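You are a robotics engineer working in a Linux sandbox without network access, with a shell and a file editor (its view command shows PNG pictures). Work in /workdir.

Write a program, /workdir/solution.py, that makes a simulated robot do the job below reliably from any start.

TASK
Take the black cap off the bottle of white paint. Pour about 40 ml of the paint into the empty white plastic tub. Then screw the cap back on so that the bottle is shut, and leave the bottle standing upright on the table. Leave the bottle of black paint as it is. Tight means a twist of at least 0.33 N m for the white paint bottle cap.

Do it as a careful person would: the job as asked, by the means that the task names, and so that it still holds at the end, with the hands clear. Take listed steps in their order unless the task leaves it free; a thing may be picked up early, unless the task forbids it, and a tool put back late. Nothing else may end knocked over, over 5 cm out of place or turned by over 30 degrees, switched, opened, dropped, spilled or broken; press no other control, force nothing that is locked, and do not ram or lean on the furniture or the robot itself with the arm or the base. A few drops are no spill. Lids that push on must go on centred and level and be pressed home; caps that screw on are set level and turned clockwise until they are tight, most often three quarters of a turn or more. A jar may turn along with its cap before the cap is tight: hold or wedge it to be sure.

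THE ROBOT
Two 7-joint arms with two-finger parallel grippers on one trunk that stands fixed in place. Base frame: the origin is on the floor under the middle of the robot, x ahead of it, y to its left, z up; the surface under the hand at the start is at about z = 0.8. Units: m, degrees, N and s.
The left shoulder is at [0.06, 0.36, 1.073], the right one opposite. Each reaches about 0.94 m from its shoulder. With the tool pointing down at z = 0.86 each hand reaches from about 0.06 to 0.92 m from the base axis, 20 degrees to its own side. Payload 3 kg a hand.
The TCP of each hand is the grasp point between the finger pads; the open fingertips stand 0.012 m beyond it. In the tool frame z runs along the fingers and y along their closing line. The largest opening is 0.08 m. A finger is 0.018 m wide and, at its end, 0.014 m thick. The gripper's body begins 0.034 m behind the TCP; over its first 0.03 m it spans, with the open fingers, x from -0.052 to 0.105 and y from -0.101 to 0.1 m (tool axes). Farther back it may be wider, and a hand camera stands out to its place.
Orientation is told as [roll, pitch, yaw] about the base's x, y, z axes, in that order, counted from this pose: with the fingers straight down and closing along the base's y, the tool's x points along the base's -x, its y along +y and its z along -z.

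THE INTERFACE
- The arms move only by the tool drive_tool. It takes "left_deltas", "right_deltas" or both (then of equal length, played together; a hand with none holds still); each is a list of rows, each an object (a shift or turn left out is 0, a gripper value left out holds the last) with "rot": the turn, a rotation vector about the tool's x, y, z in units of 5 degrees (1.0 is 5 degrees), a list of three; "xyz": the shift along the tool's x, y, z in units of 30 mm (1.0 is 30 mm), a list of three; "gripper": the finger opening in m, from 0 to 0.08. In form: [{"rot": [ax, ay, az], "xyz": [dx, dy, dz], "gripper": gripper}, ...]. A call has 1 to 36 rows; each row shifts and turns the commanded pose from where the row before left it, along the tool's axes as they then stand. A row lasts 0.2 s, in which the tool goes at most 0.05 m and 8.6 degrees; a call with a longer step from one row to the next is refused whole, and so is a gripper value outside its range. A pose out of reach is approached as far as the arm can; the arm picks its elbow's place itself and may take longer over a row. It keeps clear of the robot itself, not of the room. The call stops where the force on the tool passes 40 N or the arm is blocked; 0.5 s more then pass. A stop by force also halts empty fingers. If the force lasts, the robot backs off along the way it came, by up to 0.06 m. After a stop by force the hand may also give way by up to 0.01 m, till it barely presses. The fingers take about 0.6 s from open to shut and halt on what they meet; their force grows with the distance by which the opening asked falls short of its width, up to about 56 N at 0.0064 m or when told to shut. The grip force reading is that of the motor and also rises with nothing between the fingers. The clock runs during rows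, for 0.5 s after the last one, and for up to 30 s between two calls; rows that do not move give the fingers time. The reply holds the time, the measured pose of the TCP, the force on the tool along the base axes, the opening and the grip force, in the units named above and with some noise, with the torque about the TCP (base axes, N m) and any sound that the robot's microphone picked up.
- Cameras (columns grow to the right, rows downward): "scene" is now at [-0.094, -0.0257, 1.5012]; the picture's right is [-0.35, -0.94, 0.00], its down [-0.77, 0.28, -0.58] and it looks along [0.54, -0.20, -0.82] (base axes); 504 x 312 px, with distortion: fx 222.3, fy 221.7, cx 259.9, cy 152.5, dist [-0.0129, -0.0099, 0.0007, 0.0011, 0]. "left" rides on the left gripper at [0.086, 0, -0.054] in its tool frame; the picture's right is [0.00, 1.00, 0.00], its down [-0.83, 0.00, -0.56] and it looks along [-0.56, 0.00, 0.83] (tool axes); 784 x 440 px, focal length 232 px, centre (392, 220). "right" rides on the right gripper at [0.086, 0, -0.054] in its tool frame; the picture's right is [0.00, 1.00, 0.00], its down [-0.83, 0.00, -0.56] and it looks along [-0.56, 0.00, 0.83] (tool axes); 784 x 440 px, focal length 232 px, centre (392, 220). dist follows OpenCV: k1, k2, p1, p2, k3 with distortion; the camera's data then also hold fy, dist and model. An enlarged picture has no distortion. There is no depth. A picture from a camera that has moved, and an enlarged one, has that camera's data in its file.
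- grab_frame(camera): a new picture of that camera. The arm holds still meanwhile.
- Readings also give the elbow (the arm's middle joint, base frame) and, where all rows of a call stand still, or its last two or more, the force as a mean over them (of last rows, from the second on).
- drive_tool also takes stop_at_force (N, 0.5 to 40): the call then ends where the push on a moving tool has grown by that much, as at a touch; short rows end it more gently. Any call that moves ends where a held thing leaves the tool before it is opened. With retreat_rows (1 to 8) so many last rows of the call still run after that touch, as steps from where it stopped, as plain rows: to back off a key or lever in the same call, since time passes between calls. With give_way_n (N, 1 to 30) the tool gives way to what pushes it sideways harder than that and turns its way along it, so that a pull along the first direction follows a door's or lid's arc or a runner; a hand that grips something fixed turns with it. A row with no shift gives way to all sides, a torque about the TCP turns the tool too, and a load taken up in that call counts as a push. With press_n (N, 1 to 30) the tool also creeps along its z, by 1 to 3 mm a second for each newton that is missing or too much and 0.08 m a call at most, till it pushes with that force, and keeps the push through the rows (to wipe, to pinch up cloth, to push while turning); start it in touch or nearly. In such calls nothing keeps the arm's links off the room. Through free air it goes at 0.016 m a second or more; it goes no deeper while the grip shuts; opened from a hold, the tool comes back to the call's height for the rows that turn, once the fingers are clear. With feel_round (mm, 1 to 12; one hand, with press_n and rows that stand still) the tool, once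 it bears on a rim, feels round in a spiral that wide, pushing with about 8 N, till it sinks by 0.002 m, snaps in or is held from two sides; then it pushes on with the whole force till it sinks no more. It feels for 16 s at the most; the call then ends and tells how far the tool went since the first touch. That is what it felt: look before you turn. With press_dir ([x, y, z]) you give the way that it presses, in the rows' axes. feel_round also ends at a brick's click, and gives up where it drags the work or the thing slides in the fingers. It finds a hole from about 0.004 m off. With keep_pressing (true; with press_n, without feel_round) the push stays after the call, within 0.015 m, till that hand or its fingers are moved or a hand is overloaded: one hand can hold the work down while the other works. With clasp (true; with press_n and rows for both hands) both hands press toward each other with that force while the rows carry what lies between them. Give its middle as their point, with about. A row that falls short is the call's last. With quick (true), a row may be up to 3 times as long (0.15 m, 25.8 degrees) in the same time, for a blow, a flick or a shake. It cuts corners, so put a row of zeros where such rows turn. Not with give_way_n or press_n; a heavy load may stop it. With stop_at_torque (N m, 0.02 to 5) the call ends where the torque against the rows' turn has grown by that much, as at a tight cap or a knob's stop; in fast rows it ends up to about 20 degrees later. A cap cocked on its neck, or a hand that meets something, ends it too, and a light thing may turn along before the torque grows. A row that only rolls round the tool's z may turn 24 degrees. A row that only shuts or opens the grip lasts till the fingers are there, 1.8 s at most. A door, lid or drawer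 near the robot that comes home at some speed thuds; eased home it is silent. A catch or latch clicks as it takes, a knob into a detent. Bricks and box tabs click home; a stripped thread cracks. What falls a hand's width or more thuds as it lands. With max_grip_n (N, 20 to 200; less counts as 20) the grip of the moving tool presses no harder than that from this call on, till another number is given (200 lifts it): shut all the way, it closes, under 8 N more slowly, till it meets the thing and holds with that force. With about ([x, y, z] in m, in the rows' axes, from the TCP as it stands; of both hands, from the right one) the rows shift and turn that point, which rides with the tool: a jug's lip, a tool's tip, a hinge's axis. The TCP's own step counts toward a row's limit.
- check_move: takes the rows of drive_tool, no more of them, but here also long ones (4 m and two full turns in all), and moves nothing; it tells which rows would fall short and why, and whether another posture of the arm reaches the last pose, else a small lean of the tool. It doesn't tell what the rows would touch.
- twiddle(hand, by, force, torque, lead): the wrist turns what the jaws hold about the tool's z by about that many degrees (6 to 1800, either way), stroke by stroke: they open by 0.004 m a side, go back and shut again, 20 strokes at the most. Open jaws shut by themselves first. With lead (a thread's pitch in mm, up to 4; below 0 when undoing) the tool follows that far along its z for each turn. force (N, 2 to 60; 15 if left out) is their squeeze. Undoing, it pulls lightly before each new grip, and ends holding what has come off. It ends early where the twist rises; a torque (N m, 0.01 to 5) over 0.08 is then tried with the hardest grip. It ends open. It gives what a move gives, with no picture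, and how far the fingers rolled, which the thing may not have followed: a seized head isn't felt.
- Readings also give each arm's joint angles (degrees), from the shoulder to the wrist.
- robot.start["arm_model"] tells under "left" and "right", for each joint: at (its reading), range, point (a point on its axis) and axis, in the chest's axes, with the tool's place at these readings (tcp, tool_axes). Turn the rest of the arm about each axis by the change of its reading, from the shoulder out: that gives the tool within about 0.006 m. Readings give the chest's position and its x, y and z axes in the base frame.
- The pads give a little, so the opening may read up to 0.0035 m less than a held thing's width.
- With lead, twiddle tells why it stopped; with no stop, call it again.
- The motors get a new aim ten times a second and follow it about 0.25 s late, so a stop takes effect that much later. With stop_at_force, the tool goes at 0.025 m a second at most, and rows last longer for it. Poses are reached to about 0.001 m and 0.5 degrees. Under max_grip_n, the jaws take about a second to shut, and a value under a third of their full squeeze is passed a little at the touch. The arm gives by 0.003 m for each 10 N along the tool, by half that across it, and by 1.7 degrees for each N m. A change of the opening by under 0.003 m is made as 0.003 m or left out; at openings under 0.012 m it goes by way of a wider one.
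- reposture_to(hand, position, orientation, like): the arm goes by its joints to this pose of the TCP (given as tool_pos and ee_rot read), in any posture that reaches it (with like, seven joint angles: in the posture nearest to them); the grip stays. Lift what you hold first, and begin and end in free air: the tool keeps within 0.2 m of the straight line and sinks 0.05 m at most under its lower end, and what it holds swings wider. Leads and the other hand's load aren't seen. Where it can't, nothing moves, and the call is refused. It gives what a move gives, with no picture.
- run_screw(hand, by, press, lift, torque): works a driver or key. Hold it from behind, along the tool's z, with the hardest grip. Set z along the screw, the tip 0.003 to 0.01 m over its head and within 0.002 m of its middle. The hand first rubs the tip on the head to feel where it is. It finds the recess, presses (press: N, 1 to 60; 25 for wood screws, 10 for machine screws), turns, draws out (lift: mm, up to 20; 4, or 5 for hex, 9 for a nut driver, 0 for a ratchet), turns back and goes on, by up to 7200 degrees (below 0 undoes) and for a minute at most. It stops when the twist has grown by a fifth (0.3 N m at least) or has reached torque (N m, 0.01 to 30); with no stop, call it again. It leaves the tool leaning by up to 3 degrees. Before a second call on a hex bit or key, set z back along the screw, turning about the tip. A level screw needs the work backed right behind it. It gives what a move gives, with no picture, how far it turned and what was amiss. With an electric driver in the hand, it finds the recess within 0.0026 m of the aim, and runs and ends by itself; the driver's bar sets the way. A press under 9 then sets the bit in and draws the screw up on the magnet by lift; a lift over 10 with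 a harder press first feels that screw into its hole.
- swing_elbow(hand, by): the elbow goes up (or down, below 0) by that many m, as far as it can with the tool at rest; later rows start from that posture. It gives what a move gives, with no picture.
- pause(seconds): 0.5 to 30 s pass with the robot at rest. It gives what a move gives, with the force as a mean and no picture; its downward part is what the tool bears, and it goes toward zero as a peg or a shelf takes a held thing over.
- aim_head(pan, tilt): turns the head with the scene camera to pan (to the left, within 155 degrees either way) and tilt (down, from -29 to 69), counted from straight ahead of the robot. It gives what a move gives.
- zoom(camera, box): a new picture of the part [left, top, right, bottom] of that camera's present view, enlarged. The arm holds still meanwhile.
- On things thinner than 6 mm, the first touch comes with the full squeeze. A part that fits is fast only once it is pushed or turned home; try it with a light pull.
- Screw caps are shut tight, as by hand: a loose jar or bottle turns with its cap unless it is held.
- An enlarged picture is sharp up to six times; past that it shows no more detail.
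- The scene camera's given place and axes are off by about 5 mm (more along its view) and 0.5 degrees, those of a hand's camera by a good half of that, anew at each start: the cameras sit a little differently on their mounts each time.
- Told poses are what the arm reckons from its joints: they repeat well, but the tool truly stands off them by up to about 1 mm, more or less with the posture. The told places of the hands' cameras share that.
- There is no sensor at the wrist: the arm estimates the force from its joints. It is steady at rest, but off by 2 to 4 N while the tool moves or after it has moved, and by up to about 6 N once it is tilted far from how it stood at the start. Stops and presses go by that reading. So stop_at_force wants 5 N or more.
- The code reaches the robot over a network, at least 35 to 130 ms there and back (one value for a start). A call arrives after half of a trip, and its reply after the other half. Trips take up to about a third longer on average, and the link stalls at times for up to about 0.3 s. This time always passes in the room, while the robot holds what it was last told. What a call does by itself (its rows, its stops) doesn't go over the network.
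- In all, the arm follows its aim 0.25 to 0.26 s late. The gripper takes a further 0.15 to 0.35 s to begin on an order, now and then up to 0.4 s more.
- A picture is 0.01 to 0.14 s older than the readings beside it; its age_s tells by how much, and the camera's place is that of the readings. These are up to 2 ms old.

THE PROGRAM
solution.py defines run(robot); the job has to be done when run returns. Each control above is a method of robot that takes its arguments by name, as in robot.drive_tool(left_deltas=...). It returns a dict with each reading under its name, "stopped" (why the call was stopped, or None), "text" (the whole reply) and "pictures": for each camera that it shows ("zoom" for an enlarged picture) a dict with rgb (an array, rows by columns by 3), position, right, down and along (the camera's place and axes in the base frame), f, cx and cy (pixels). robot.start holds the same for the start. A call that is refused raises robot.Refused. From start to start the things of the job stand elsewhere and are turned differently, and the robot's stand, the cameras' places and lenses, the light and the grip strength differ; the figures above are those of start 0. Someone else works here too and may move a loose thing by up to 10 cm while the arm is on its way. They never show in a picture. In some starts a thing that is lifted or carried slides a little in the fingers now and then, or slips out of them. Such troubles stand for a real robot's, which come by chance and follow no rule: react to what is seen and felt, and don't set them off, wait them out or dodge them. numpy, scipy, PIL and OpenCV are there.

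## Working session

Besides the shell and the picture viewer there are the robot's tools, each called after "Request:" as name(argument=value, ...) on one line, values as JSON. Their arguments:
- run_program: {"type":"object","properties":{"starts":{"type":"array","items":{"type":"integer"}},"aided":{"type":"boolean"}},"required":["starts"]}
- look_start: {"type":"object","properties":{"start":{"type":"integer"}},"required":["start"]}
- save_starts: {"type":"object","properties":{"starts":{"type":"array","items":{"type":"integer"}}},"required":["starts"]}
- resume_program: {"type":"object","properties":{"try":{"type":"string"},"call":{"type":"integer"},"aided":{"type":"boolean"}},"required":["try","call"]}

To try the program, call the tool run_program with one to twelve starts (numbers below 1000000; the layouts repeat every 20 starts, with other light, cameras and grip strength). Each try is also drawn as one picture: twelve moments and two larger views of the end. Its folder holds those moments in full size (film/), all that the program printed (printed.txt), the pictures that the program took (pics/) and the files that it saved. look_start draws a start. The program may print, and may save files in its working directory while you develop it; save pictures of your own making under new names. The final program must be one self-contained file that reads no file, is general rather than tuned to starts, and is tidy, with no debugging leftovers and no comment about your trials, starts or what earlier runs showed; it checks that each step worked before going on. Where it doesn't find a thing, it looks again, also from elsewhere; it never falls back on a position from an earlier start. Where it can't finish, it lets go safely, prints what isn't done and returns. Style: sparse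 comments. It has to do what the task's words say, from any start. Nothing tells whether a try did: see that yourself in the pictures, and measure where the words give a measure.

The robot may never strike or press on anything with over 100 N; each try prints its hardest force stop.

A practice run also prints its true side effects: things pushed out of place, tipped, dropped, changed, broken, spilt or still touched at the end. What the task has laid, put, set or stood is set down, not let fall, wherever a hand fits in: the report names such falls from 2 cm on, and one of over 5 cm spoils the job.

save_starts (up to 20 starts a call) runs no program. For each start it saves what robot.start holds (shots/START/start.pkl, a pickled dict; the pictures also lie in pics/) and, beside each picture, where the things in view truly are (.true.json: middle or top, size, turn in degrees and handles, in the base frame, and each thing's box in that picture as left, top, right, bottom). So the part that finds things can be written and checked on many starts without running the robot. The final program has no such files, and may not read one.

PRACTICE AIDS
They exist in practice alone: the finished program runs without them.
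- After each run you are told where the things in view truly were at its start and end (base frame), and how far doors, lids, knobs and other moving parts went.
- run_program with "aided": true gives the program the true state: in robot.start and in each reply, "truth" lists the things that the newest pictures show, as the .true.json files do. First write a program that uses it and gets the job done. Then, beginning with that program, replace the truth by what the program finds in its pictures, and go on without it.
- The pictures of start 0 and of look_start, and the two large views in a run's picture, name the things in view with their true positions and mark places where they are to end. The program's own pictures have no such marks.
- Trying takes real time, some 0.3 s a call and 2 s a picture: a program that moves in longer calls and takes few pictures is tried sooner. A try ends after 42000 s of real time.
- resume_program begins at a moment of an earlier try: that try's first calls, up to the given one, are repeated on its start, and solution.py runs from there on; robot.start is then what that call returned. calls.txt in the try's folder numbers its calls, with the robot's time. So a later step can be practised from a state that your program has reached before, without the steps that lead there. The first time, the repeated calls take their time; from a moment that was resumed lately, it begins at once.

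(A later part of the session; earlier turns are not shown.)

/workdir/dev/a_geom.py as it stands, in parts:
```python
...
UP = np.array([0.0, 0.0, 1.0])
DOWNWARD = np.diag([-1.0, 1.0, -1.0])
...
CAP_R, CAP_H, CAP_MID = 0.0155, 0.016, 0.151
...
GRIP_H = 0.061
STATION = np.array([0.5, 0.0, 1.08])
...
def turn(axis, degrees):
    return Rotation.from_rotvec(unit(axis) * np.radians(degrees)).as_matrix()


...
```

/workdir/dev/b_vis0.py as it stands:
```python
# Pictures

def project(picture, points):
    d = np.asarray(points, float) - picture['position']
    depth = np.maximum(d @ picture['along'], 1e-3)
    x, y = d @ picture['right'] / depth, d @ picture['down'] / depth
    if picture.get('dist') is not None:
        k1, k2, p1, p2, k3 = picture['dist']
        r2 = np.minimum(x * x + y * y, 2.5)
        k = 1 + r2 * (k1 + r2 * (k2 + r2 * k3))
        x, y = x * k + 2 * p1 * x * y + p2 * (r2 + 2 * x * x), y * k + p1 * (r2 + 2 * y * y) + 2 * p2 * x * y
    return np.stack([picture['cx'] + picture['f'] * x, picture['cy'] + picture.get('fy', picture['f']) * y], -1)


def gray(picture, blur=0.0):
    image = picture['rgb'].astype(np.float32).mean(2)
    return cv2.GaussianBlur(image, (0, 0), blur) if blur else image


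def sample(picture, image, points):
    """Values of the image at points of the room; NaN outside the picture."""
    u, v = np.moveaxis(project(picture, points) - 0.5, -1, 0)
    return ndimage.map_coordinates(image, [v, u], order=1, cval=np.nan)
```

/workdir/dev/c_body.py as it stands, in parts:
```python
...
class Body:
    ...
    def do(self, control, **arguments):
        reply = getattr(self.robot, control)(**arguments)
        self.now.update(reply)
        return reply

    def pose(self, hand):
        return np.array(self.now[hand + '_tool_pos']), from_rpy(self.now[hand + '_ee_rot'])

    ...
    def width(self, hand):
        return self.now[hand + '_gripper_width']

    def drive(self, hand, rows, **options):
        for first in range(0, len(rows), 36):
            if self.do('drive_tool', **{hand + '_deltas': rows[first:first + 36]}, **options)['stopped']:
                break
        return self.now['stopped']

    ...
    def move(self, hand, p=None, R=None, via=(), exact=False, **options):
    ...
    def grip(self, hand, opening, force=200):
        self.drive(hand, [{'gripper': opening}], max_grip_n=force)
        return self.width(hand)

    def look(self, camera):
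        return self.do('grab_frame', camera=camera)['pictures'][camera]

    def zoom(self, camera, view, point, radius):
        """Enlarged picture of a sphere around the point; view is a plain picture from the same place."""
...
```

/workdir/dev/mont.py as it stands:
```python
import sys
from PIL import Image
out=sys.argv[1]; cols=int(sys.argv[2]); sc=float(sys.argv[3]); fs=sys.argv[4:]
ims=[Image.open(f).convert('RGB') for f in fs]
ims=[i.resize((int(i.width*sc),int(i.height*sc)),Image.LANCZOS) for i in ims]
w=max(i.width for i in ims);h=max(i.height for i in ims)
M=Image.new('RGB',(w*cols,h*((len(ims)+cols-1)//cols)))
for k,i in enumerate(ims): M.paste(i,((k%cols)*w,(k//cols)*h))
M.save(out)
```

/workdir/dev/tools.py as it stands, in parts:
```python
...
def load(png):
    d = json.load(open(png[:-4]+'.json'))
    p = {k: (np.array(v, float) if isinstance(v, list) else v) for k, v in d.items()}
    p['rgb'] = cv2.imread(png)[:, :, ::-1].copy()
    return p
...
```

```bash
cd /workdir/runs; for d in 009*; do echo $d; cat $d/log.txt | cut -c1-230 | tail -n +5; done
```

```text
009_start3
pre 26.2 w 0.0297 0.08 tle/l [ 0  0 73] t0 y5 cap/l [0 0 0] t0 y5 dp [  0.8 119.1  89. ] F [-0.6, -0.7, -1.7] Tz 0.01  
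held 31.3 w 0.0297 0.0485 tle/r [-17   0   0] t0 y5 cap/l [0 0 0] t0 y5 dp [ 0.1 -0.2 90.1] F [0.2, -0.5, -1.4] Tz 0.04  
open 32.5 w 0.0495 0.0485 tle/r [-17   0  -1] t4 y5 cap/l [  0 -10  -1] t4 y5 dp [ 0.3  3.3 89. ] F [1.0, 2.7, -0.9] Tz 0.07  
wound 38.1 w 0.0498 0.049 tle/r [-17   0   0] t1 y0 cap/l [1 1 0] t1 y0 dp [-0.7 -0.6 90.1] F [-0.2, -0.4, -0.4] Tz 0.15  
shut 39.8 w 0.0302 0.0488 tle/r [-17   1   0] t1 y0 cap/l [1 0 0] t1 y0 dp [-1.1 -0.4 90.1] F [-2.2, -0.6, 0.3] Tz 0.11  
un0 42.4 w 0.0302 0.0485 tle/r [-17   1   0] t1 y0 cap/l [ 1  0 -1] t1 y50 dp [-0.8 -0.8 90.6] F [-0.1, 0.0, 2.2] Tz -0.04  
un1 44.0 w 0.0302 0.0485 tle/r [-17   0   1] t0 y0 cap/l [1 0 0] t1 y100 dp [ 0.2 -0.5 91.2] F [-0.9, -2.5, 1.4] Tz 0.08  
un2 45.6 w 0.0302 0.0485 tle/r [-17   0   0] t0 y0 cap/l [ 1  0 -1] t0 y150 dp [ 0.4 -0.1 91.8] F [1.9, -1.1, 2.5] Tz 0.03  
un3 47.2 w 0.0302 0.0485 tle/r [-17   0   0] t0 y0 cap/l [1 0 0] t0 y-160 dp [ 0.5  0.1 92.3] F [3.7, 0.0, 2.0] Tz 0.18  
un4 48.8 w 0.0302 0.0485 tle/r [-17   0   0] t0 y0 cap/l [ 1 -1 -1] t1 y-109 dp [-0.1  0.7 92.8] F [1.9, 1.7, 4.2] Tz 0.08  
un5 50.5 w 0.0302 0.0485 tle/r [-17   0   0] t1 y0 cap/l [1 0 0] t0 y-60 dp [-0.4  0.2 92.9] F [1.7, 1.1, 3.1] Tz 0.03  
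pull 53.0 w 0.0302 0.0485 tle/r [-17   0   1] t0 y0 cap/l [ 1 -1  0] t0 y-60 dp [ -0.6  -0.2 112.7] F [1.1, 0.0, -0.2] Tz -0.12  
off 54.6 w 0.0302 0.0485 tle/r [-17   0   0] t0 y0 cap/l [1 0 0] t0 y-60 dp [  0.   -0.2 122.8] F [1.7, -0.2, 0.3] Tz -0.21  
away 57.0 w 0.0302 0.0485 tle/r [-17   0   0] t0 y0 cap/l [2 0 0] t0 y-60 dp [ -2.  201.  170.1] F [-0.5, -0.3, 0.7] Tz -0.11  
35 61.8 w 0.03 0.0485 tle/r [-17   0   0] t35 y0 cap/l [2 0 0] t0 y-59 dp [-42.7 443.3 257.2] F [-0.8, -0.1, 0.8] Tz -0.03  
watch 64.6 w 0.03 0.0485 tle/r [-17   0   0] t35 y0 cap/l [ 1  0 -1] t32 y-110 dp [ -4.3 181.1  74.8] F [-1.2, 1.0, 0.8] Tz 0.04  
station 73.9 w 0.0297 0.0485 tle/r [-17   0   0] t0 y0 cap/l [ 2  0 -1] t0 y-59 dp [  0.8 199.9 170.6] F [-1.3, 1.4, -0.2] Tz -0.1  
above 78.0 w 0.0297 0.0485 tle/r [-18   0   0] t1 y0 cap/l [0 0 0] t0 y-59 dp [ -0.2  -0.2 123.5] F [-0.1, 0.1, 0.5] Tz -0.14  
touch 83.8 w 0.0297 0.0485 tle/r [-17   0   1] t0 y0 cap/l [1 0 0] t0 y-59 dp [-0.2  0.8 93. ] F [-1.2, 1.0, 5.1] Tz 0.06  
on0 86.4 w 0.0297 0.0485 tle/r [-17   0   0] t0 y0 cap/l [ 1  0 -1] t0 y-108 dp [ 0.6  0.6 92.2] F [-0.9, 1.2, 4.7] Tz -0.02  
on1 89.5 w 0.0297 0.0485 tle/r [-17   0   0] t0 y0 cap/l [0 0 0] t0 y-158 dp [ 0.5  0.3 91.7] F [-0.8, -0.7, 2.6] Tz 0.13  
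on2 92.1 w 0.0297 0.0485 tle/r [-17   0   0] t0 y0 cap/l [ 0  0 -1] t0 y151 dp [-0.1 -0.1 91.2] F [-1.7, 0.6, 4.5] Tz 0.13  
on3 94.7 w 0.0297 0.0485 tle/r [-17   0   0] t0 y0 cap/l [ 1  0 -1] t0 y101 dp [-0.7 -0.3 90.5] F [-2.5, -1.0, 4.5] Tz -0.06  
on4 97.3 w 0.0297 0.0485 tle/r [-17   0   1] t0 y0 cap/l [ 1  0 -1] t0 y52 dp [-1.   0.4 90. ] F [-1.9, 1.4, 4.3] Tz 0.06  
on5 98.6 w 0.0297 0.0485 tle/r [-17   0   1] t0 y0 cap/l [1 1 0] t0 y41 dp [-1.   0.6 90. ] F [-2.0, 0.2, 1.8] Tz -0.56 stopped in row 4 (left hand): the torque grew by the amount asked; the commanded pose is n 
pause 100.2 w 0.0297 0.0485 tle/r [-17   0   0] t0 y0 cap/l [1 1 0] t0 y42 dp [-0.7  0.8 90.1] F [-1.7, -0.9, 2.3] Tz -0.51  
open 101.2 w 0.0498 0.0485 tle/r [-18   0   1] t0 y-1 cap/l [0 0 0] t0 y41 dp [-0.8  0.8 90.2] F [-0.6, -0.7, 1.0] Tz 0.0  
009_start6
pre 26.7 w 0.03 0.0799 tle/l [-1  1 73] t0 y11 cap/l [-1  0  0] t0 y11 dp [ -1.  119.8  91.1] F [0.4, 2.1, -3.3] Tz 0.09  
held 31.6 w 0.03 0.0482 tle/r [-17   0   1] t0 y11 cap/l [ 0  0 -1] t0 y11 dp [-0.9  0.  90.4] F [-0.7, 0.9, -4.2] Tz 0.01  
open 32.8 w 0.0498 0.0482 tle/r [-17   0   0] t5 y11 cap/l [ 0 -9 -1] t5 y11 dp [ 0.2  2.4 89.1] F [-1.5, 3.9, -2.8] Tz 0.11  
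wound 37.3 w 0.0502 0.0482 tle/r [-18   0  -1] t4 y12 cap/l [5 3 0] t4 y12 dp [-0.6 -0.3 90.8] F [0.0, 0.6, -1.5] Tz 0.04  
shut 39.0 w 0.0304 0.0482 tle/r [-17   0   0] t3 y12 cap/l [5 0 0] t3 y12 dp [-2.8 -0.7 90.9] F [-2.8, -0.4, -1.4] Tz 0.01  
un0 41.5 w 0.0304 0.0482 tle/r [-17   0   1] t3 y14 cap/l [ 6 -1  1] t3 y61 dp [-3.5 -2.6 91.3] F [-5.3, -1.3, -1.1] Tz -0.13  
un1 43.1 w 0.0304 0.0479 tle/r [-17   0   1] t1 y14 cap/l [7 0 0] t2 y112 dp [-1.4 -3.  91.8] F [-2.4, -2.3, -2.7] Tz 0.11  
un2 44.7 w 0.0304 0.0479 tle/r [-17   0   2] t1 y14 cap/l [6 1 1] t2 y162 dp [ 0.7 -2.1 92.2] F [1.2, -1.2, -2.3] Tz 0.0  
un3 46.3 w 0.0304 0.0479 tle/r [-17   0   2] t2 y14 cap/l [6 0 1] t2 y-148 dp [ 2.7 -0.1 92.9] F [4.9, 1.3, 0.2] Tz -0.07  
un4 48.0 w 0.0304 0.0479 tle/r [-17   0   2] t1 y14 cap/l [5 1 0] t1 y-98 dp [ 3.   3.2 93.4] F [4.7, 4.2, 1.3] Tz 0.0  
un5 49.5 w 0.0304 0.0479 tle/r [-17   0   2] t1 y14 cap/l [5 0 0] t2 y-48 dp [ 0.9  5.  94.1] F [2.0, 6.9, -1.2] Tz 0.01  
pull 51.9 w 0.0304 0.0479 tle/r [-16   0   2] t0 y14 cap/l [5 0 1] t2 y-48 dp [ -0.4   0.  113. ] F [0.3, 1.4, -2.8] Tz 0.05  
off 52.7 w 0.0304 0.0479 tle/r [-16   0   2] t0 y14 cap/l [5 0 0] t2 y-48 dp [  0.9   2.9 123.4] F [0.0, 1.0, -2.4] Tz 0.17  
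away 55.0 w 0.0304 0.0479 tle/r [-16   0   2] t0 y14 cap/l [ 6 -1  0] t2 y-48 dp [ -0.7 200.7 170.6] F [-0.9, -0.4, -0.3] Tz 0.04  
35 59.3 w 0.0304 0.0479 tle/r [-16   0   2] t35 y26 cap/l [5 0 0] t2 y-48 dp [-78.  363.8 257.5] F [-0.9, 0.4, -0.1] Tz 0.04  
watch 61.9 w 0.0304 0.0479 tle/r [-16   0   2] t35 y27 cap/l [5 0 1] t32 y-92 dp [-35.  177.5  74.6] F [-0.3, 0.9, -0.8] Tz 0.07  
station 70.3 w 0.03 0.0479 tle/r [-16   0   1] t1 y14 cap/l [6 0 1] t2 y-48 dp [  1.4 203.2 171.2] F [-0.9, 0.9, -2.3] Tz -0.03  
above 74.2 w 0.03 0.0479 tle/r [-17   0   2] t1 y14 cap/l [5 0 0] t3 y-48 dp [  1.5   4.4 124.5] F [-0.2, 1.5, -1.5] Tz 0.04  
touch 80.0 w 0.03 0.0479 tle/r [-17   0   1] t1 y14 cap/l [6 0 1] t1 y-48 dp [ 0.7  4.9 93.6] F [-0.7, 1.2, 1.1] Tz -0.03 stopped in row 13 (left hand): the force on the tool changed by as much as was asked; the  
on0 83.0 w 0.03 0.0479 tle/r [-17   0   2] t1 y15 cap/l [6 0 0] t1 y-98 dp [ 3.1  2.4 92.9] F [3.6, -0.1, 4.2] Tz 0.2  
on1 85.6 w 0.03 0.0479 tle/r [-16   0   1] t2 y15 cap/l [7 0 0] t2 y-148 dp [ 3.  -0.3 92.5] F [1.6, -5.2, 3.7] Tz 0.05  
on2 88.1 w 0.03 0.0479 tle/r [-16   1   2] t2 y15 cap/l [6 0 1] t2 y162 dp [ 0.5 -1.7 91.9] F [-1.4, -6.1, 6.1] Tz 0.0  
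on3 90.7 w 0.03 0.0479 tle/r [-17   0   3] t2 y14 cap/l [7 0 0] t2 y112 dp [-2.6 -0.7 91.2] F [-5.9, -4.9, 4.6] Tz 0.13  
on4 93.3 w 0.03 0.0479 tle/r [-17   0   2] t2 y14 cap/l [ 6 -1  1] t2 y62 dp [-4.4  2.3 90.5] F [-8.5, -3.3, 5.0] Tz 0.34  
on5 95.2 w 0.03 0.0479 tle/r [-17   1   2] t1 y12 cap/l [ 6 -1  0] t1 y39 dp [-4.5  4.7 90.5] F [-0.3, 0.8, 0.4] Tz 0.18 stopped in row 6 (left hand): the torque grew by the amount asked; the commanded pose is n 
pause 96.7 w 0.03 0.0479 tle/r [-17   0   2] t1 y12 cap/l [ 6 -1  0] t1 y39 dp [-4.5  4.6 90.5] F [-0.6, 0.7, -0.5] Tz 0.14  
open 97.9 w 0.0502 0.0479 tle/r [-17   0   2] t1 y12 cap/l [ 6 -1  1] t1 y39 dp [-4.6  4.7 90.6] F [-0.2, 0.2, -0.1] Tz -0.05  
```

```bash
cd /workdir; python3 - <<'EOF'
import pickle
st=pickle.load(open('shots/0/start.pkl','rb'))
open('dev/harness.py','w').write('''
MODEL = %r
def thing(rep, name):
    for t in rep.get('truth', []):
        if t['name'] == name: return t
def resumed(robot):
    if 'arm_model' not in robot.start:
        robot.start.update(robot.pause(seconds=0.5)); robot.start.update(MODEL)
LOG = open('log.txt', 'w')
def log(b, tag):
    r = b.now; out = []
    for n, h in (('white paint bottle', 'right'), ('white paint bottle', 'left'), ('white paint bottle cap', 'left')):
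        t = thing(r, n)
        if t and b.width(h) < 0.06 and not (n[-1]=='e' and h=='left' and b.width('right')<0.06):
            p, R = b.pose(h); out.append('%%s/%%s %%s t%%s y%%d' %% (n[-3:], h[0], np.round(R.T@(t['centre']-p)*1000).astype(int), t['tilt'], t['yaw']))
    out.append('dp %%s' %% np.round((b.pose('left')[0]-b.pose('right')[0])*1000, 1))
    LOG.write(' '.join(map(str, [tag, r['time_s'], 'w', b.width('left'), b.width('right'), 'g', r['left_grasp_force'], r['right_grasp_force'], *out, 'F', r['left_contact_force'], 'Tz', r['left_torque'][2], (r['stopped'] or '')[:70], [l for l in r['text'].split('\\n') if 'sound' in l or 'heard' in l] or '']))+'\\n'); LOG.flush()
''' % {k:st[k] for k in ('arm_model','chest axes','chest position')})
EOF
cat > dev/e7.py <<'EOF'
def run(robot):
    resumed(robot); b = Body(robot)
    top = STATION + (CAP_MID-GRIP_H)*UP
    log(b, 'begin')
    def spin(deg, lead=0.0, rate=20, **kw):
        n = int(np.ceil(abs(deg)/rate))
        return b.drive('left', [{'rot': [0, 0, -deg/n/5], 'xyz': [0, 0, -deg/n/360*lead/0.03]}]*n, **kw)
    b.grip('left', 0.05); log(b, 'open'); v = b.look('left'); b.zoom('left', v, top, 0.04)
    b.do('pause', seconds=3); log(b, 'wait')
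    b.grip('left', 0, 25); log(b, 'reshut'); b.move('left', top, DOWNWARD, exact=True)
    b.grip('left', 0.05); log(b, 'open')
    for yaw in (0, -40):
      for dz in (0.0, 0.004):
        for f in (25, 40, 200):
            b.move('left', top+dz*UP, turn(UP, yaw)@DOWNWARD, exact=True)
            b.grip('left', 0, f); b.do('pause', seconds=1); log(b, 'shut %s %s %s' % (yaw, dz, f))
            b.grip('left', 0.05); log(b, 'open')
            if abs(b.now['left_contact_force'][1]) > 2.5 or thing(b.now, 'white paint bottle')['tilt'] > 2:
                b.grip('left', 0, 25); b.move('left', top, DOWNWARD, exact=True); b.grip('left', 0.05); log(b, 'retry')
EOF
cat dev/a_geom.py dev/b_vis0.py dev/c_body.py dev/d_plan.py dev/harness.py dev/e7.py > solution.py; sed -n 18,30p runs/009_start3/calls.txt
```

```text
18 22.0 s drive_tool
19 22.8 s drive_tool
20 23.6 s drive_tool
21 26.2 s drive_tool
22 27.8 s drive_tool
23 28.6 s drive_tool
24 29.4 s drive_tool
25 31.3 s drive_tool
26 32.5 s drive_tool
27 35.6 s drive_tool
28 36.5 s drive_tool
29 37.3 s drive_tool
30 38.1 s drive_tool
```

Request:
resume_program(try="009_start3", call=25, aided=true)

```text
start 3: the program ran to its end; ended at 190 s after 115 calls; force stops 0; side effects: white bottle is still touched; picture: runs/010_start3/film.png
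truly, at the start (base frame, m): white paint bottle middle [0.57, 0.134, 0.878], turned 5.0 degrees; used mixing tub middle [0.541, -0.166, 0.854], turned -50.0 degrees; black paint bottle middle [0.467, -0.414, 0.878], turned -164.0 degrees; white paint bottle cap middle [0.57, 0.134, 0.951], turned 5.0 degrees; black paint bottle cap middle [0.467, -0.414, 0.951], turned -164.0 degrees; empty paper cup middle [0.74, 0.4, 0.839], turned -90.0 degrees; foam brush middle [0.775, 0.124, 0.809], turned -130.0 degrees
truly, at the end (base frame, m): white paint bottle middle [0.5, 0.001, 1.097], turned 15.0 degrees; used mixing tub middle [0.541, -0.166, 0.854], turned -50.0 degrees; black paint bottle middle [0.467, -0.414, 0.878], turned -164.0 degrees; white paint bottle cap middle [0.5, 0.0, 1.171], turned 103.0 degrees; foam brush middle [0.775, 0.124, 0.809], turned -130.0 degrees; black paint bottle cap middle [0.467, -0.414, 0.951], turned -164.0 degrees; upturned paper cup middle [0.872, 0.064, 0.839], turned 87.0 degrees
```

```bash
cd /workdir/runs; d=$(ls -d */ | tail -1); cat $d/log.txt | cut -c1-200; cd $d/pics; python3 /workdir/dev/mont.py /tmp/a.png 2 1 $(ls *.png | tail -2)
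```

```text
begin 31.3 w 0.0297 0.0485 g 68.5 67.8 tle/r [-17   0   0] t0 y5 cap/l [0 0 0] t0 y5 dp [ 0.4 -0.3 90.2] F [0.2, -0.5, -1.4] Tz 0.04  
open 32.5 w 0.0495 0.0485 g 0.0 67.6 tle/r [-17   0  -1] t4 y5 cap/l [  0 -10  -1] t4 y5 dp [ 0.2  3.  89. ] F [1.0, 2.7, -1.0] Tz 0.09  
wait 36.4 w 0.0495 0.0485 g 0.1 67.2 tle/r [-17   0  -1] t4 y5 cap/l [  0 -10  -1] t4 y5 dp [ 0.2  3.  89. ] F [1.0, 2.8, -0.9] Tz 0.07  
reshut 38.8 w 0.0297 0.0485 g 20.4 67.4 tle/r [-17   0   0] t1 y5 cap/l [0 0 0] t1 y5 dp [ 0.1 -1.  89.8] F [-0.6, -2.6, 0.8] Tz 0.12  
open 40.8 w 0.0495 0.0485 g 0.0 66.7 tle/r [-17   0  -1] t4 y5 cap/l [  0 -10  -1] t4 y5 dp [-0.1  4.2 89.1] F [1.2, 1.5, -0.7] Tz 0.26  
shut 0 0.0 25 47.3 w 0.03 0.0483 g 20.7 67.3 tle/r [-17   0   0] t1 y6 cap/l [ 0 -1 -1] t1 y5 dp [-0.6 -1.7 89.4] F [2.7, 1.3, 0.5] Tz 0.4  
open 48.3 w 0.0495 0.0483 g 0.0 67.1 tle/r [-17   0  -2] t5 y6 cap/l [ 1 -9 -1] t5 y5 dp [-0.2  1.4 88.4] F [2.5, 4.3, -4.2] Tz 0.44  
retry 55.0 w 0.0498 0.0483 g 0.0 66.4 tle/r [-17   0  -2] t5 y7 cap/l [  1 -10  -2] t5 y7 dp [ 0.1  1.9 88.4] F [1.9, 3.4, -0.6] Tz 0.35  
shut 0 0.0 40 60.9 w 0.03 0.0483 g 41.1 65.9 tle/r [-18   0   0] t1 y7 cap/l [ 1  0 -1] t1 y6 dp [-0.4 -1.3 89.8] F [1.4, -0.9, 0.9] Tz 0.62  
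open 61.9 w 0.0498 0.0483 g 0.1 66.1 tle/r [-17   0  -1] t4 y7 cap/l [  1 -10  -2] t4 y6 dp [-0.1  2.8 88.6] F [2.5, 3.4, -3.9] Tz 0.64  
retry 69.0 w 0.0498 0.048 g 0.0 65.1 tle/r [-17   0  -1] t4 y8 cap/l [  0 -10  -2] t4 y8 dp [-0.1  3.  89. ] F [2.3, 2.2, -2.9] Tz 0.42  
shut 0 0.0 200 74.9 w 0.03 0.048 g 68.3 65.6 tle/r [-17   1   0] t2 y8 cap/l [ 1  0 -1] t2 y7 dp [ 0.1 -2.  89.5] F [2.4, -1.3, 0.6] Tz 0.66  
open 76.1 w 0.0498 0.048 g 0.1 65.5 tle/r [-17   0  -2] t5 y8 cap/l [  0 -10  -1] t5 y7 dp [ 0.   1.7 88.8] F [2.8, 2.7, -4.3] Tz 0.57  
retry 82.2 w 0.05 0.048 g 0.0 65.0 tle/r [-17   0  -2] t4 y9 cap/l [  1 -10  -1] t4 y8 dp [ 0.6  3.2 89.4] F [1.2, 1.6, -3.3] Tz 0.62  
shut 0 0.004 25 88.4 w 0.03 0.048 g 20.4 65.2 tle/r [-18   1   0] t1 y9 cap/l [ 2  0 -1] t1 y9 dp [-0.1 -0.9 90.2] F [3.1, 1.5, -4.7] Tz 0.51  
open 90.4 w 0.0498 0.048 g 0.1 65.1 tle/r [-17   0  -1] t5 y10 cap/l [ 1 -9 -1] t4 y10 dp [ 0.7  2.7 89. ] F [0.8, 4.6, -4.5] Tz 0.28  
retry 98.3 w 0.05 0.048 g 0.0 65.0 tle/r [-18   0  -1] t5 y11 cap/l [  1 -10  -2] t5 y11 dp [ 0.7  2.9 89.4] F [1.1, 2.5, -1.2] Tz 0.3  
shut 0 0.004 40 104.0 w 0.0302 0.048 g 41.0 64.4 tle/r [-17   0   1] t1 y11 cap/l [ 1 -1 -1] t1 y11 dp [ 0.  -0.5 90.4] F [5.7, 2.6, -4.3] Tz 0.55  
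open 106.2 w 0.05 0.048 g 0.1 64.1 tle/r [-17   0   0] t4 y12 cap/l [ 2 -9 -2] t4 y12 dp [ 1.3  3.7 89. ] F [2.6, 5.4, -4.2] Tz 0.32  
retry 113.6 w 0.05 0.048 g 0.1 63.8 tle/r [-17   0   0] t5 y13 cap/l [ 2 -9 -2] t5 y13 dp [ 1.2  3.7 88.9] F [2.6, 4.7, -1.4] Tz 0.35  
shut 0 0.004 200 118.9 w 0.0302 0.0478 g 68.5 63.2 tle/r [-17   0   1] t2 y13 cap/l [ 2  0 -1] t2 y12 dp [ 0.1 -1.  90.4] F [7.6, 2.6, -5.2] Tz 0.58  
open 121.6 w 0.05 0.0478 g 0.0 63.4 tle/r [-17   0   0] t5 y14 cap/l [  2 -10  -1] t5 y14 dp [ 1.6  2.9 88.8] F [3.0, 2.3, -3.0] Tz 0.26  
retry 128.6 w 0.05 0.0478 g 0.0 63.3 tle/r [-18   0   0] t5 y14 cap/l [  2 -10  -2] t5 y14 dp [ 1.6  3.5 89.1] F [2.5, 3.1, -1.8] Tz 0.23  
shut -40 0.0 25 137.3 w 0.03 0.0478 g 20.0 63.7 tle/r [-17   0   1] t2 y13 cap/l [-3  0 -1] t2 y13 dp [-1.4 -0.5 90.1] F [-3.4, -1.3, 0.9] Tz 0.07  
open 139.4 w 0.05 0.0478 g 0.0 62.5 tle/r [-17   0   0] t3 y13 cap/l [-2 -2 -1] t3 y13 dp [-0.8 -0.2 90.1] F [0.0, 0.6, 1.0] Tz 0.03  
retry 147.9 w 0.0495 0.0478 g 0.1 63.1 tle/r [-18   0   0] t5 y15 cap/l [ -2 -10  -1] t5 y51 dp [-1.8  2.5 89.2] F [-0.8, 2.1, -0.5] Tz 0.01  
shut -40 0.0 40 154.3 w 0.0302 0.0478 g 40.2 63.3 tle/r [-17   0   0] t2 y15 cap/l [-2  0  0] t2 y59 dp [-1.2 -0.9 91. ] F [-2.5, -3.0, 0.3] Tz 0.06  
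open 155.5 w 0.0503 0.0478 g 0.1 63.2 tle/r [-17   0   1] t3 y15 cap/l [-3 -4 -1] t3 y59 dp [ 0.2  0.9 90.5] F [-0.4, -1.8, 0.3] Tz 0.02  
retry 163.0 w 0.0503 0.0478 g 0.0 63.0 tle/r [-17   0   0] t2 y15 cap/l [-1 -1  0] t2 y100 dp [-0.9 -0.5 90.9] F [-0.4, 0.3, 1.2] Tz 0.09  
shut -40 0.0 200 169.6 w 0.0305 0.0478 g 68.2 63.6 tle/r [-17   0   1] t1 y15 cap/l [-1  1  0] t1 y102 dp [-0.6  0.4 91. ] F [-1.7, -0.3, 1.7] Tz -0.04  
open 170.7 w 0.0495 0.0478 g 0.1 63.4 tle/r [-17   0   0] t1 y15 cap/l [-1 -1 -1] t1 y102 dp [ 0.   0.8 90.8] F [0.0, 0.3, 1.3] Tz -0.04  
shut -40 0.004 25 175.5 w 0.0302 0.0478 g 20.3 63.4 tle/r [-17   0   1] t1 y15 cap/l [0 0 3] t1 y102 dp [-0.3  0.  94.5] F [-0.1, -0.5, 1.2] Tz 0.01  
open 176.5 w 0.0503 0.0478 g 0.1 63.4 tle/r [-17   0   0] t1 y15 cap/l [-1 -1  3] t1 y102 dp [-0.2  0.5 94.3] F [0.1, 0.2, 0.9] Tz 0.0  
shut -40 0.004 40 182.1 w 0.03 0.0478 g 40.3 63.4 tle/r [-17   0   1] t1 y15 cap/l [0 0 3] t1 y103 dp [-0.3  0.4 94.2] F [-0.5, -0.2, 1.3] Tz -0.11  
open 183.3 w 0.05 0.0478 g 0.1 63.3 tle/r [-17   0   1] t1 y15 cap/l [0 0 2] t1 y103 dp [-0.1  0.4 94. ] F [-0.1, -0.2, 1.1] Tz -0.1  
shut -40 0.004 200 189.3 w 0.0305 0.0478 g 68.1 63.5 tle/r [-17   0   1] t0 y15 cap/l [0 0 3] t0 y103 dp [ 0.1  0.5 94.1] F [0.4, 0.5, 1.2] Tz 0.02  
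open 190.3 w 0.0495 0.0478 g 0.1 63.2 tle/r [-17   0   1] t0 y15 cap/l [0 0 3] t0 y103 dp [ 0.1  0.5 94.1] F [0.7, 0.5, 1.2] Tz 0.02  
```

View /tmp/a.png

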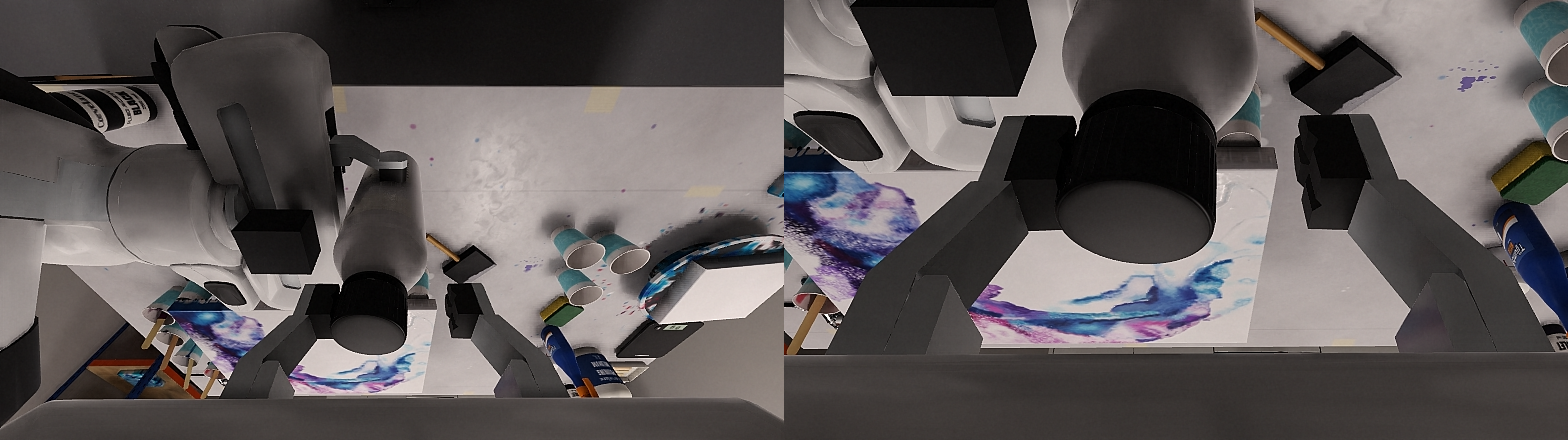

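```bash
cd /workdir; ls; ls dev runs; cat dev/a_geom.py dev/b_vis0.py
```

```text
dev
pics
runs
shots
solution.py
start0
dev:
a_geom.py
b_vis0.py
base.py
c_body.py
d_plan.py
e1.py
e2.py
e3.py
e4.py
e5.py
e6.py
e7.py
harness.py
kin.py
mont.py
tools.py

runs:
002_start0
003_start0
004_start0
005_start0
006_start0
006_start1
006_start2
007_start0
008_start1
008_start2
008_start3
008_start4
008_start5
008_start6
009_start3
009_start6
010_start3
"""Uncap the white paint, pour about 40 ml into the tub, cap it and stand it on the table."""
import warnings

import cv2
import numpy as np
from scipy import ndimage, optimize
from scipy.spatial.transform import Rotation

UP = np.array([0.0, 0.0, 1.0])
DOWNWARD = np.diag([-1.0, 1.0, -1.0])
CAMERA_IN_TOOL = np.array([0.086, 0.0, -0.054])

TABLE = 0.8
BOTTLE_R, NECK_R, MOUTH_H = 0.026, 0.013, 0.156
CAP_R, CAP_H, CAP_MID = 0.0155, 0.016, 0.151
TUB_R, TUB_H = 0.054, 0.108
GRIP_H = 0.061
STATION = np.array([0.5, 0.0, 1.08])
TARGET_ML = 40.0


class GiveUp(Exception):
    pass


# Geometry

def unit(v):
    v = np.asarray(v, float)
    return v / np.linalg.norm(v, axis=-1, keepdims=True)


def turn(axis, degrees):
    return Rotation.from_rotvec(unit(axis) * np.radians(degrees)).as_matrix()


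def rotvec(R):
    return Rotation.from_matrix(R).as_rotvec()


def bearing(degrees):
    a = np.radians(degrees)
    return np.stack([np.cos(a), np.sin(a), np.zeros_like(a)], -1)


def at_height(xy, z):
    return np.array([xy[0], xy[1], z])


def apart(a, b):
    return float(np.hypot(a[0] - b[0], a[1] - b[1]))


def from_rpy(rpy):
    return Rotation.from_euler('xyz', rpy, degrees=True).as_matrix() @ DOWNWARD


def to_rpy(R):
    with warnings.catch_warnings():
        warnings.simplefilter('ignore')
        return Rotation.from_matrix(R @ DOWNWARD.T).as_euler('xyz', degrees=True).tolist()


def side_grip(heading, tilt=0.0):
    """Hand level along the heading with its camera below, then pitched down by the tilt."""
    return turn(UP, heading) @ turn([0, 1, 0], tilt - 90) @ DOWNWARD


class Arm:
    def __init__(self, start, hand):
        model = start['arm_model'][hand]
        axes, origin = np.array(start['chest axes'], float).T, np.array(start['chest position'])
        self.at = np.array(model['at'])
        self.low, self.high = np.array(model['range'], float).T
        self.points = np.array(model['point']) @ axes.T + origin
        self.axes = unit(np.array(model['axis']) @ axes.T)
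        self.tcp = axes @ model['tcp'] + origin
        self.R = Rotation.from_matrix(axes @ np.array(model['tool_axes']).T).as_matrix()

    def forward(self, q):
        turns = Rotation.from_rotvec(self.axes * np.radians(q - self.at)[:, None]).as_matrix()
        R, t, points, axes = np.eye(3), np.zeros(3), [], []
        for point, axis, T in zip(self.points, self.axes, turns):
            points.append(R @ point + t)
            axes.append(R @ axis)
            t, R = t + R @ (point - T @ point), R @ T
        return R @ self.tcp + t, R @ self.R, np.array(points), np.array(axes)

    def solve(self, p, R, q, margin=6.0):
        """Joint angles near q and well inside their ranges, or None."""
        q, span = np.array(q, float), self.high - self.low
        for k in range(40):
            here, turned, points, axes = self.forward(q)
            error = np.r_[p - here, 0.3 * rotvec(R @ turned.T)]
            if k >= 15 and np.linalg.norm(error) < 5e-4:
                return q
            J = np.r_[np.cross(axes, here - points).T, 0.3 * axes.T]
            inverse = J.T @ np.linalg.inv(J @ J.T + 1e-4 * np.eye(6))
            step = np.degrees(inverse @ error)
            if k < 15:
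                off_middle = (2 * q - self.low - self.high) / span
                step -= (np.eye(7) - inverse @ J) @ (4000 * off_middle ** 3 / span)
            step *= min(1.0, 15 / (np.abs(step).max() + 1e-9))
            q = np.clip(q + step, self.low + margin, self.high - margin)
        return None

    def spheres(self, q):
        """Rough hull of forearm, wrist and hand: centres and radii."""
        p, R, joints, _ = self.forward(q)
        hand = np.array([[0, 0, -0.01, 0.03], [0.086, 0, -0.062, 0.03], [-0.035, 0, -0.06, 0.025],
                         [0, -0.07, -0.07, 0.04], [0, 0, -0.07, 0.04], [0, 0.07, -0.07, 0.04],
                         [0, 0, -0.15, 0.06], [0, 0, -0.23, 0.06]])
        forearm = np.linspace(joints[5], joints[3], 6)
        return np.r_[p + hand[:, :3] @ R.T, forearm], np.r_[hand[:, 3], np.full(6, 0.075)]


def gap_between(a, b):
    return float((np.linalg.norm(a[0][:, None] - b[0], axis=-1) - a[1][:, None] - b[1]).min())


# Pictures

def project(picture, points):
    d = np.asarray(points, float) - picture['position']
    depth = np.maximum(d @ picture['along'], 1e-3)
    x, y = d @ picture['right'] / depth, d @ picture['down'] / depth
    if picture.get('dist') is not None:
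        k1, k2, p1, p2, k3 = picture['dist']
        r2 = np.minimum(x * x + y * y, 2.5)
        k = 1 + r2 * (k1 + r2 * (k2 + r2 * k3))
        x, y = x * k + 2 * p1 * x * y + p2 * (r2 + 2 * x * x), y * k + p1 * (r2 + 2 * y * y) + 2 * p2 * x * y
    return np.stack([picture['cx'] + picture['f'] * x, picture['cy'] + picture.get('fy', picture['f']) * y], -1)


def gray(picture, blur=0.0):
    image = picture['rgb'].astype(np.float32).mean(2)
    return cv2.GaussianBlur(image, (0, 0), blur) if blur else image


def sample(picture, image, points):
    """Values of the image at points of the room; NaN outside the picture."""
    u, v = np.moveaxis(project(picture, points) - 0.5, -1, 0)
    return ndimage.map_coordinates(image, [v, u], order=1, cval=np.nan)
```

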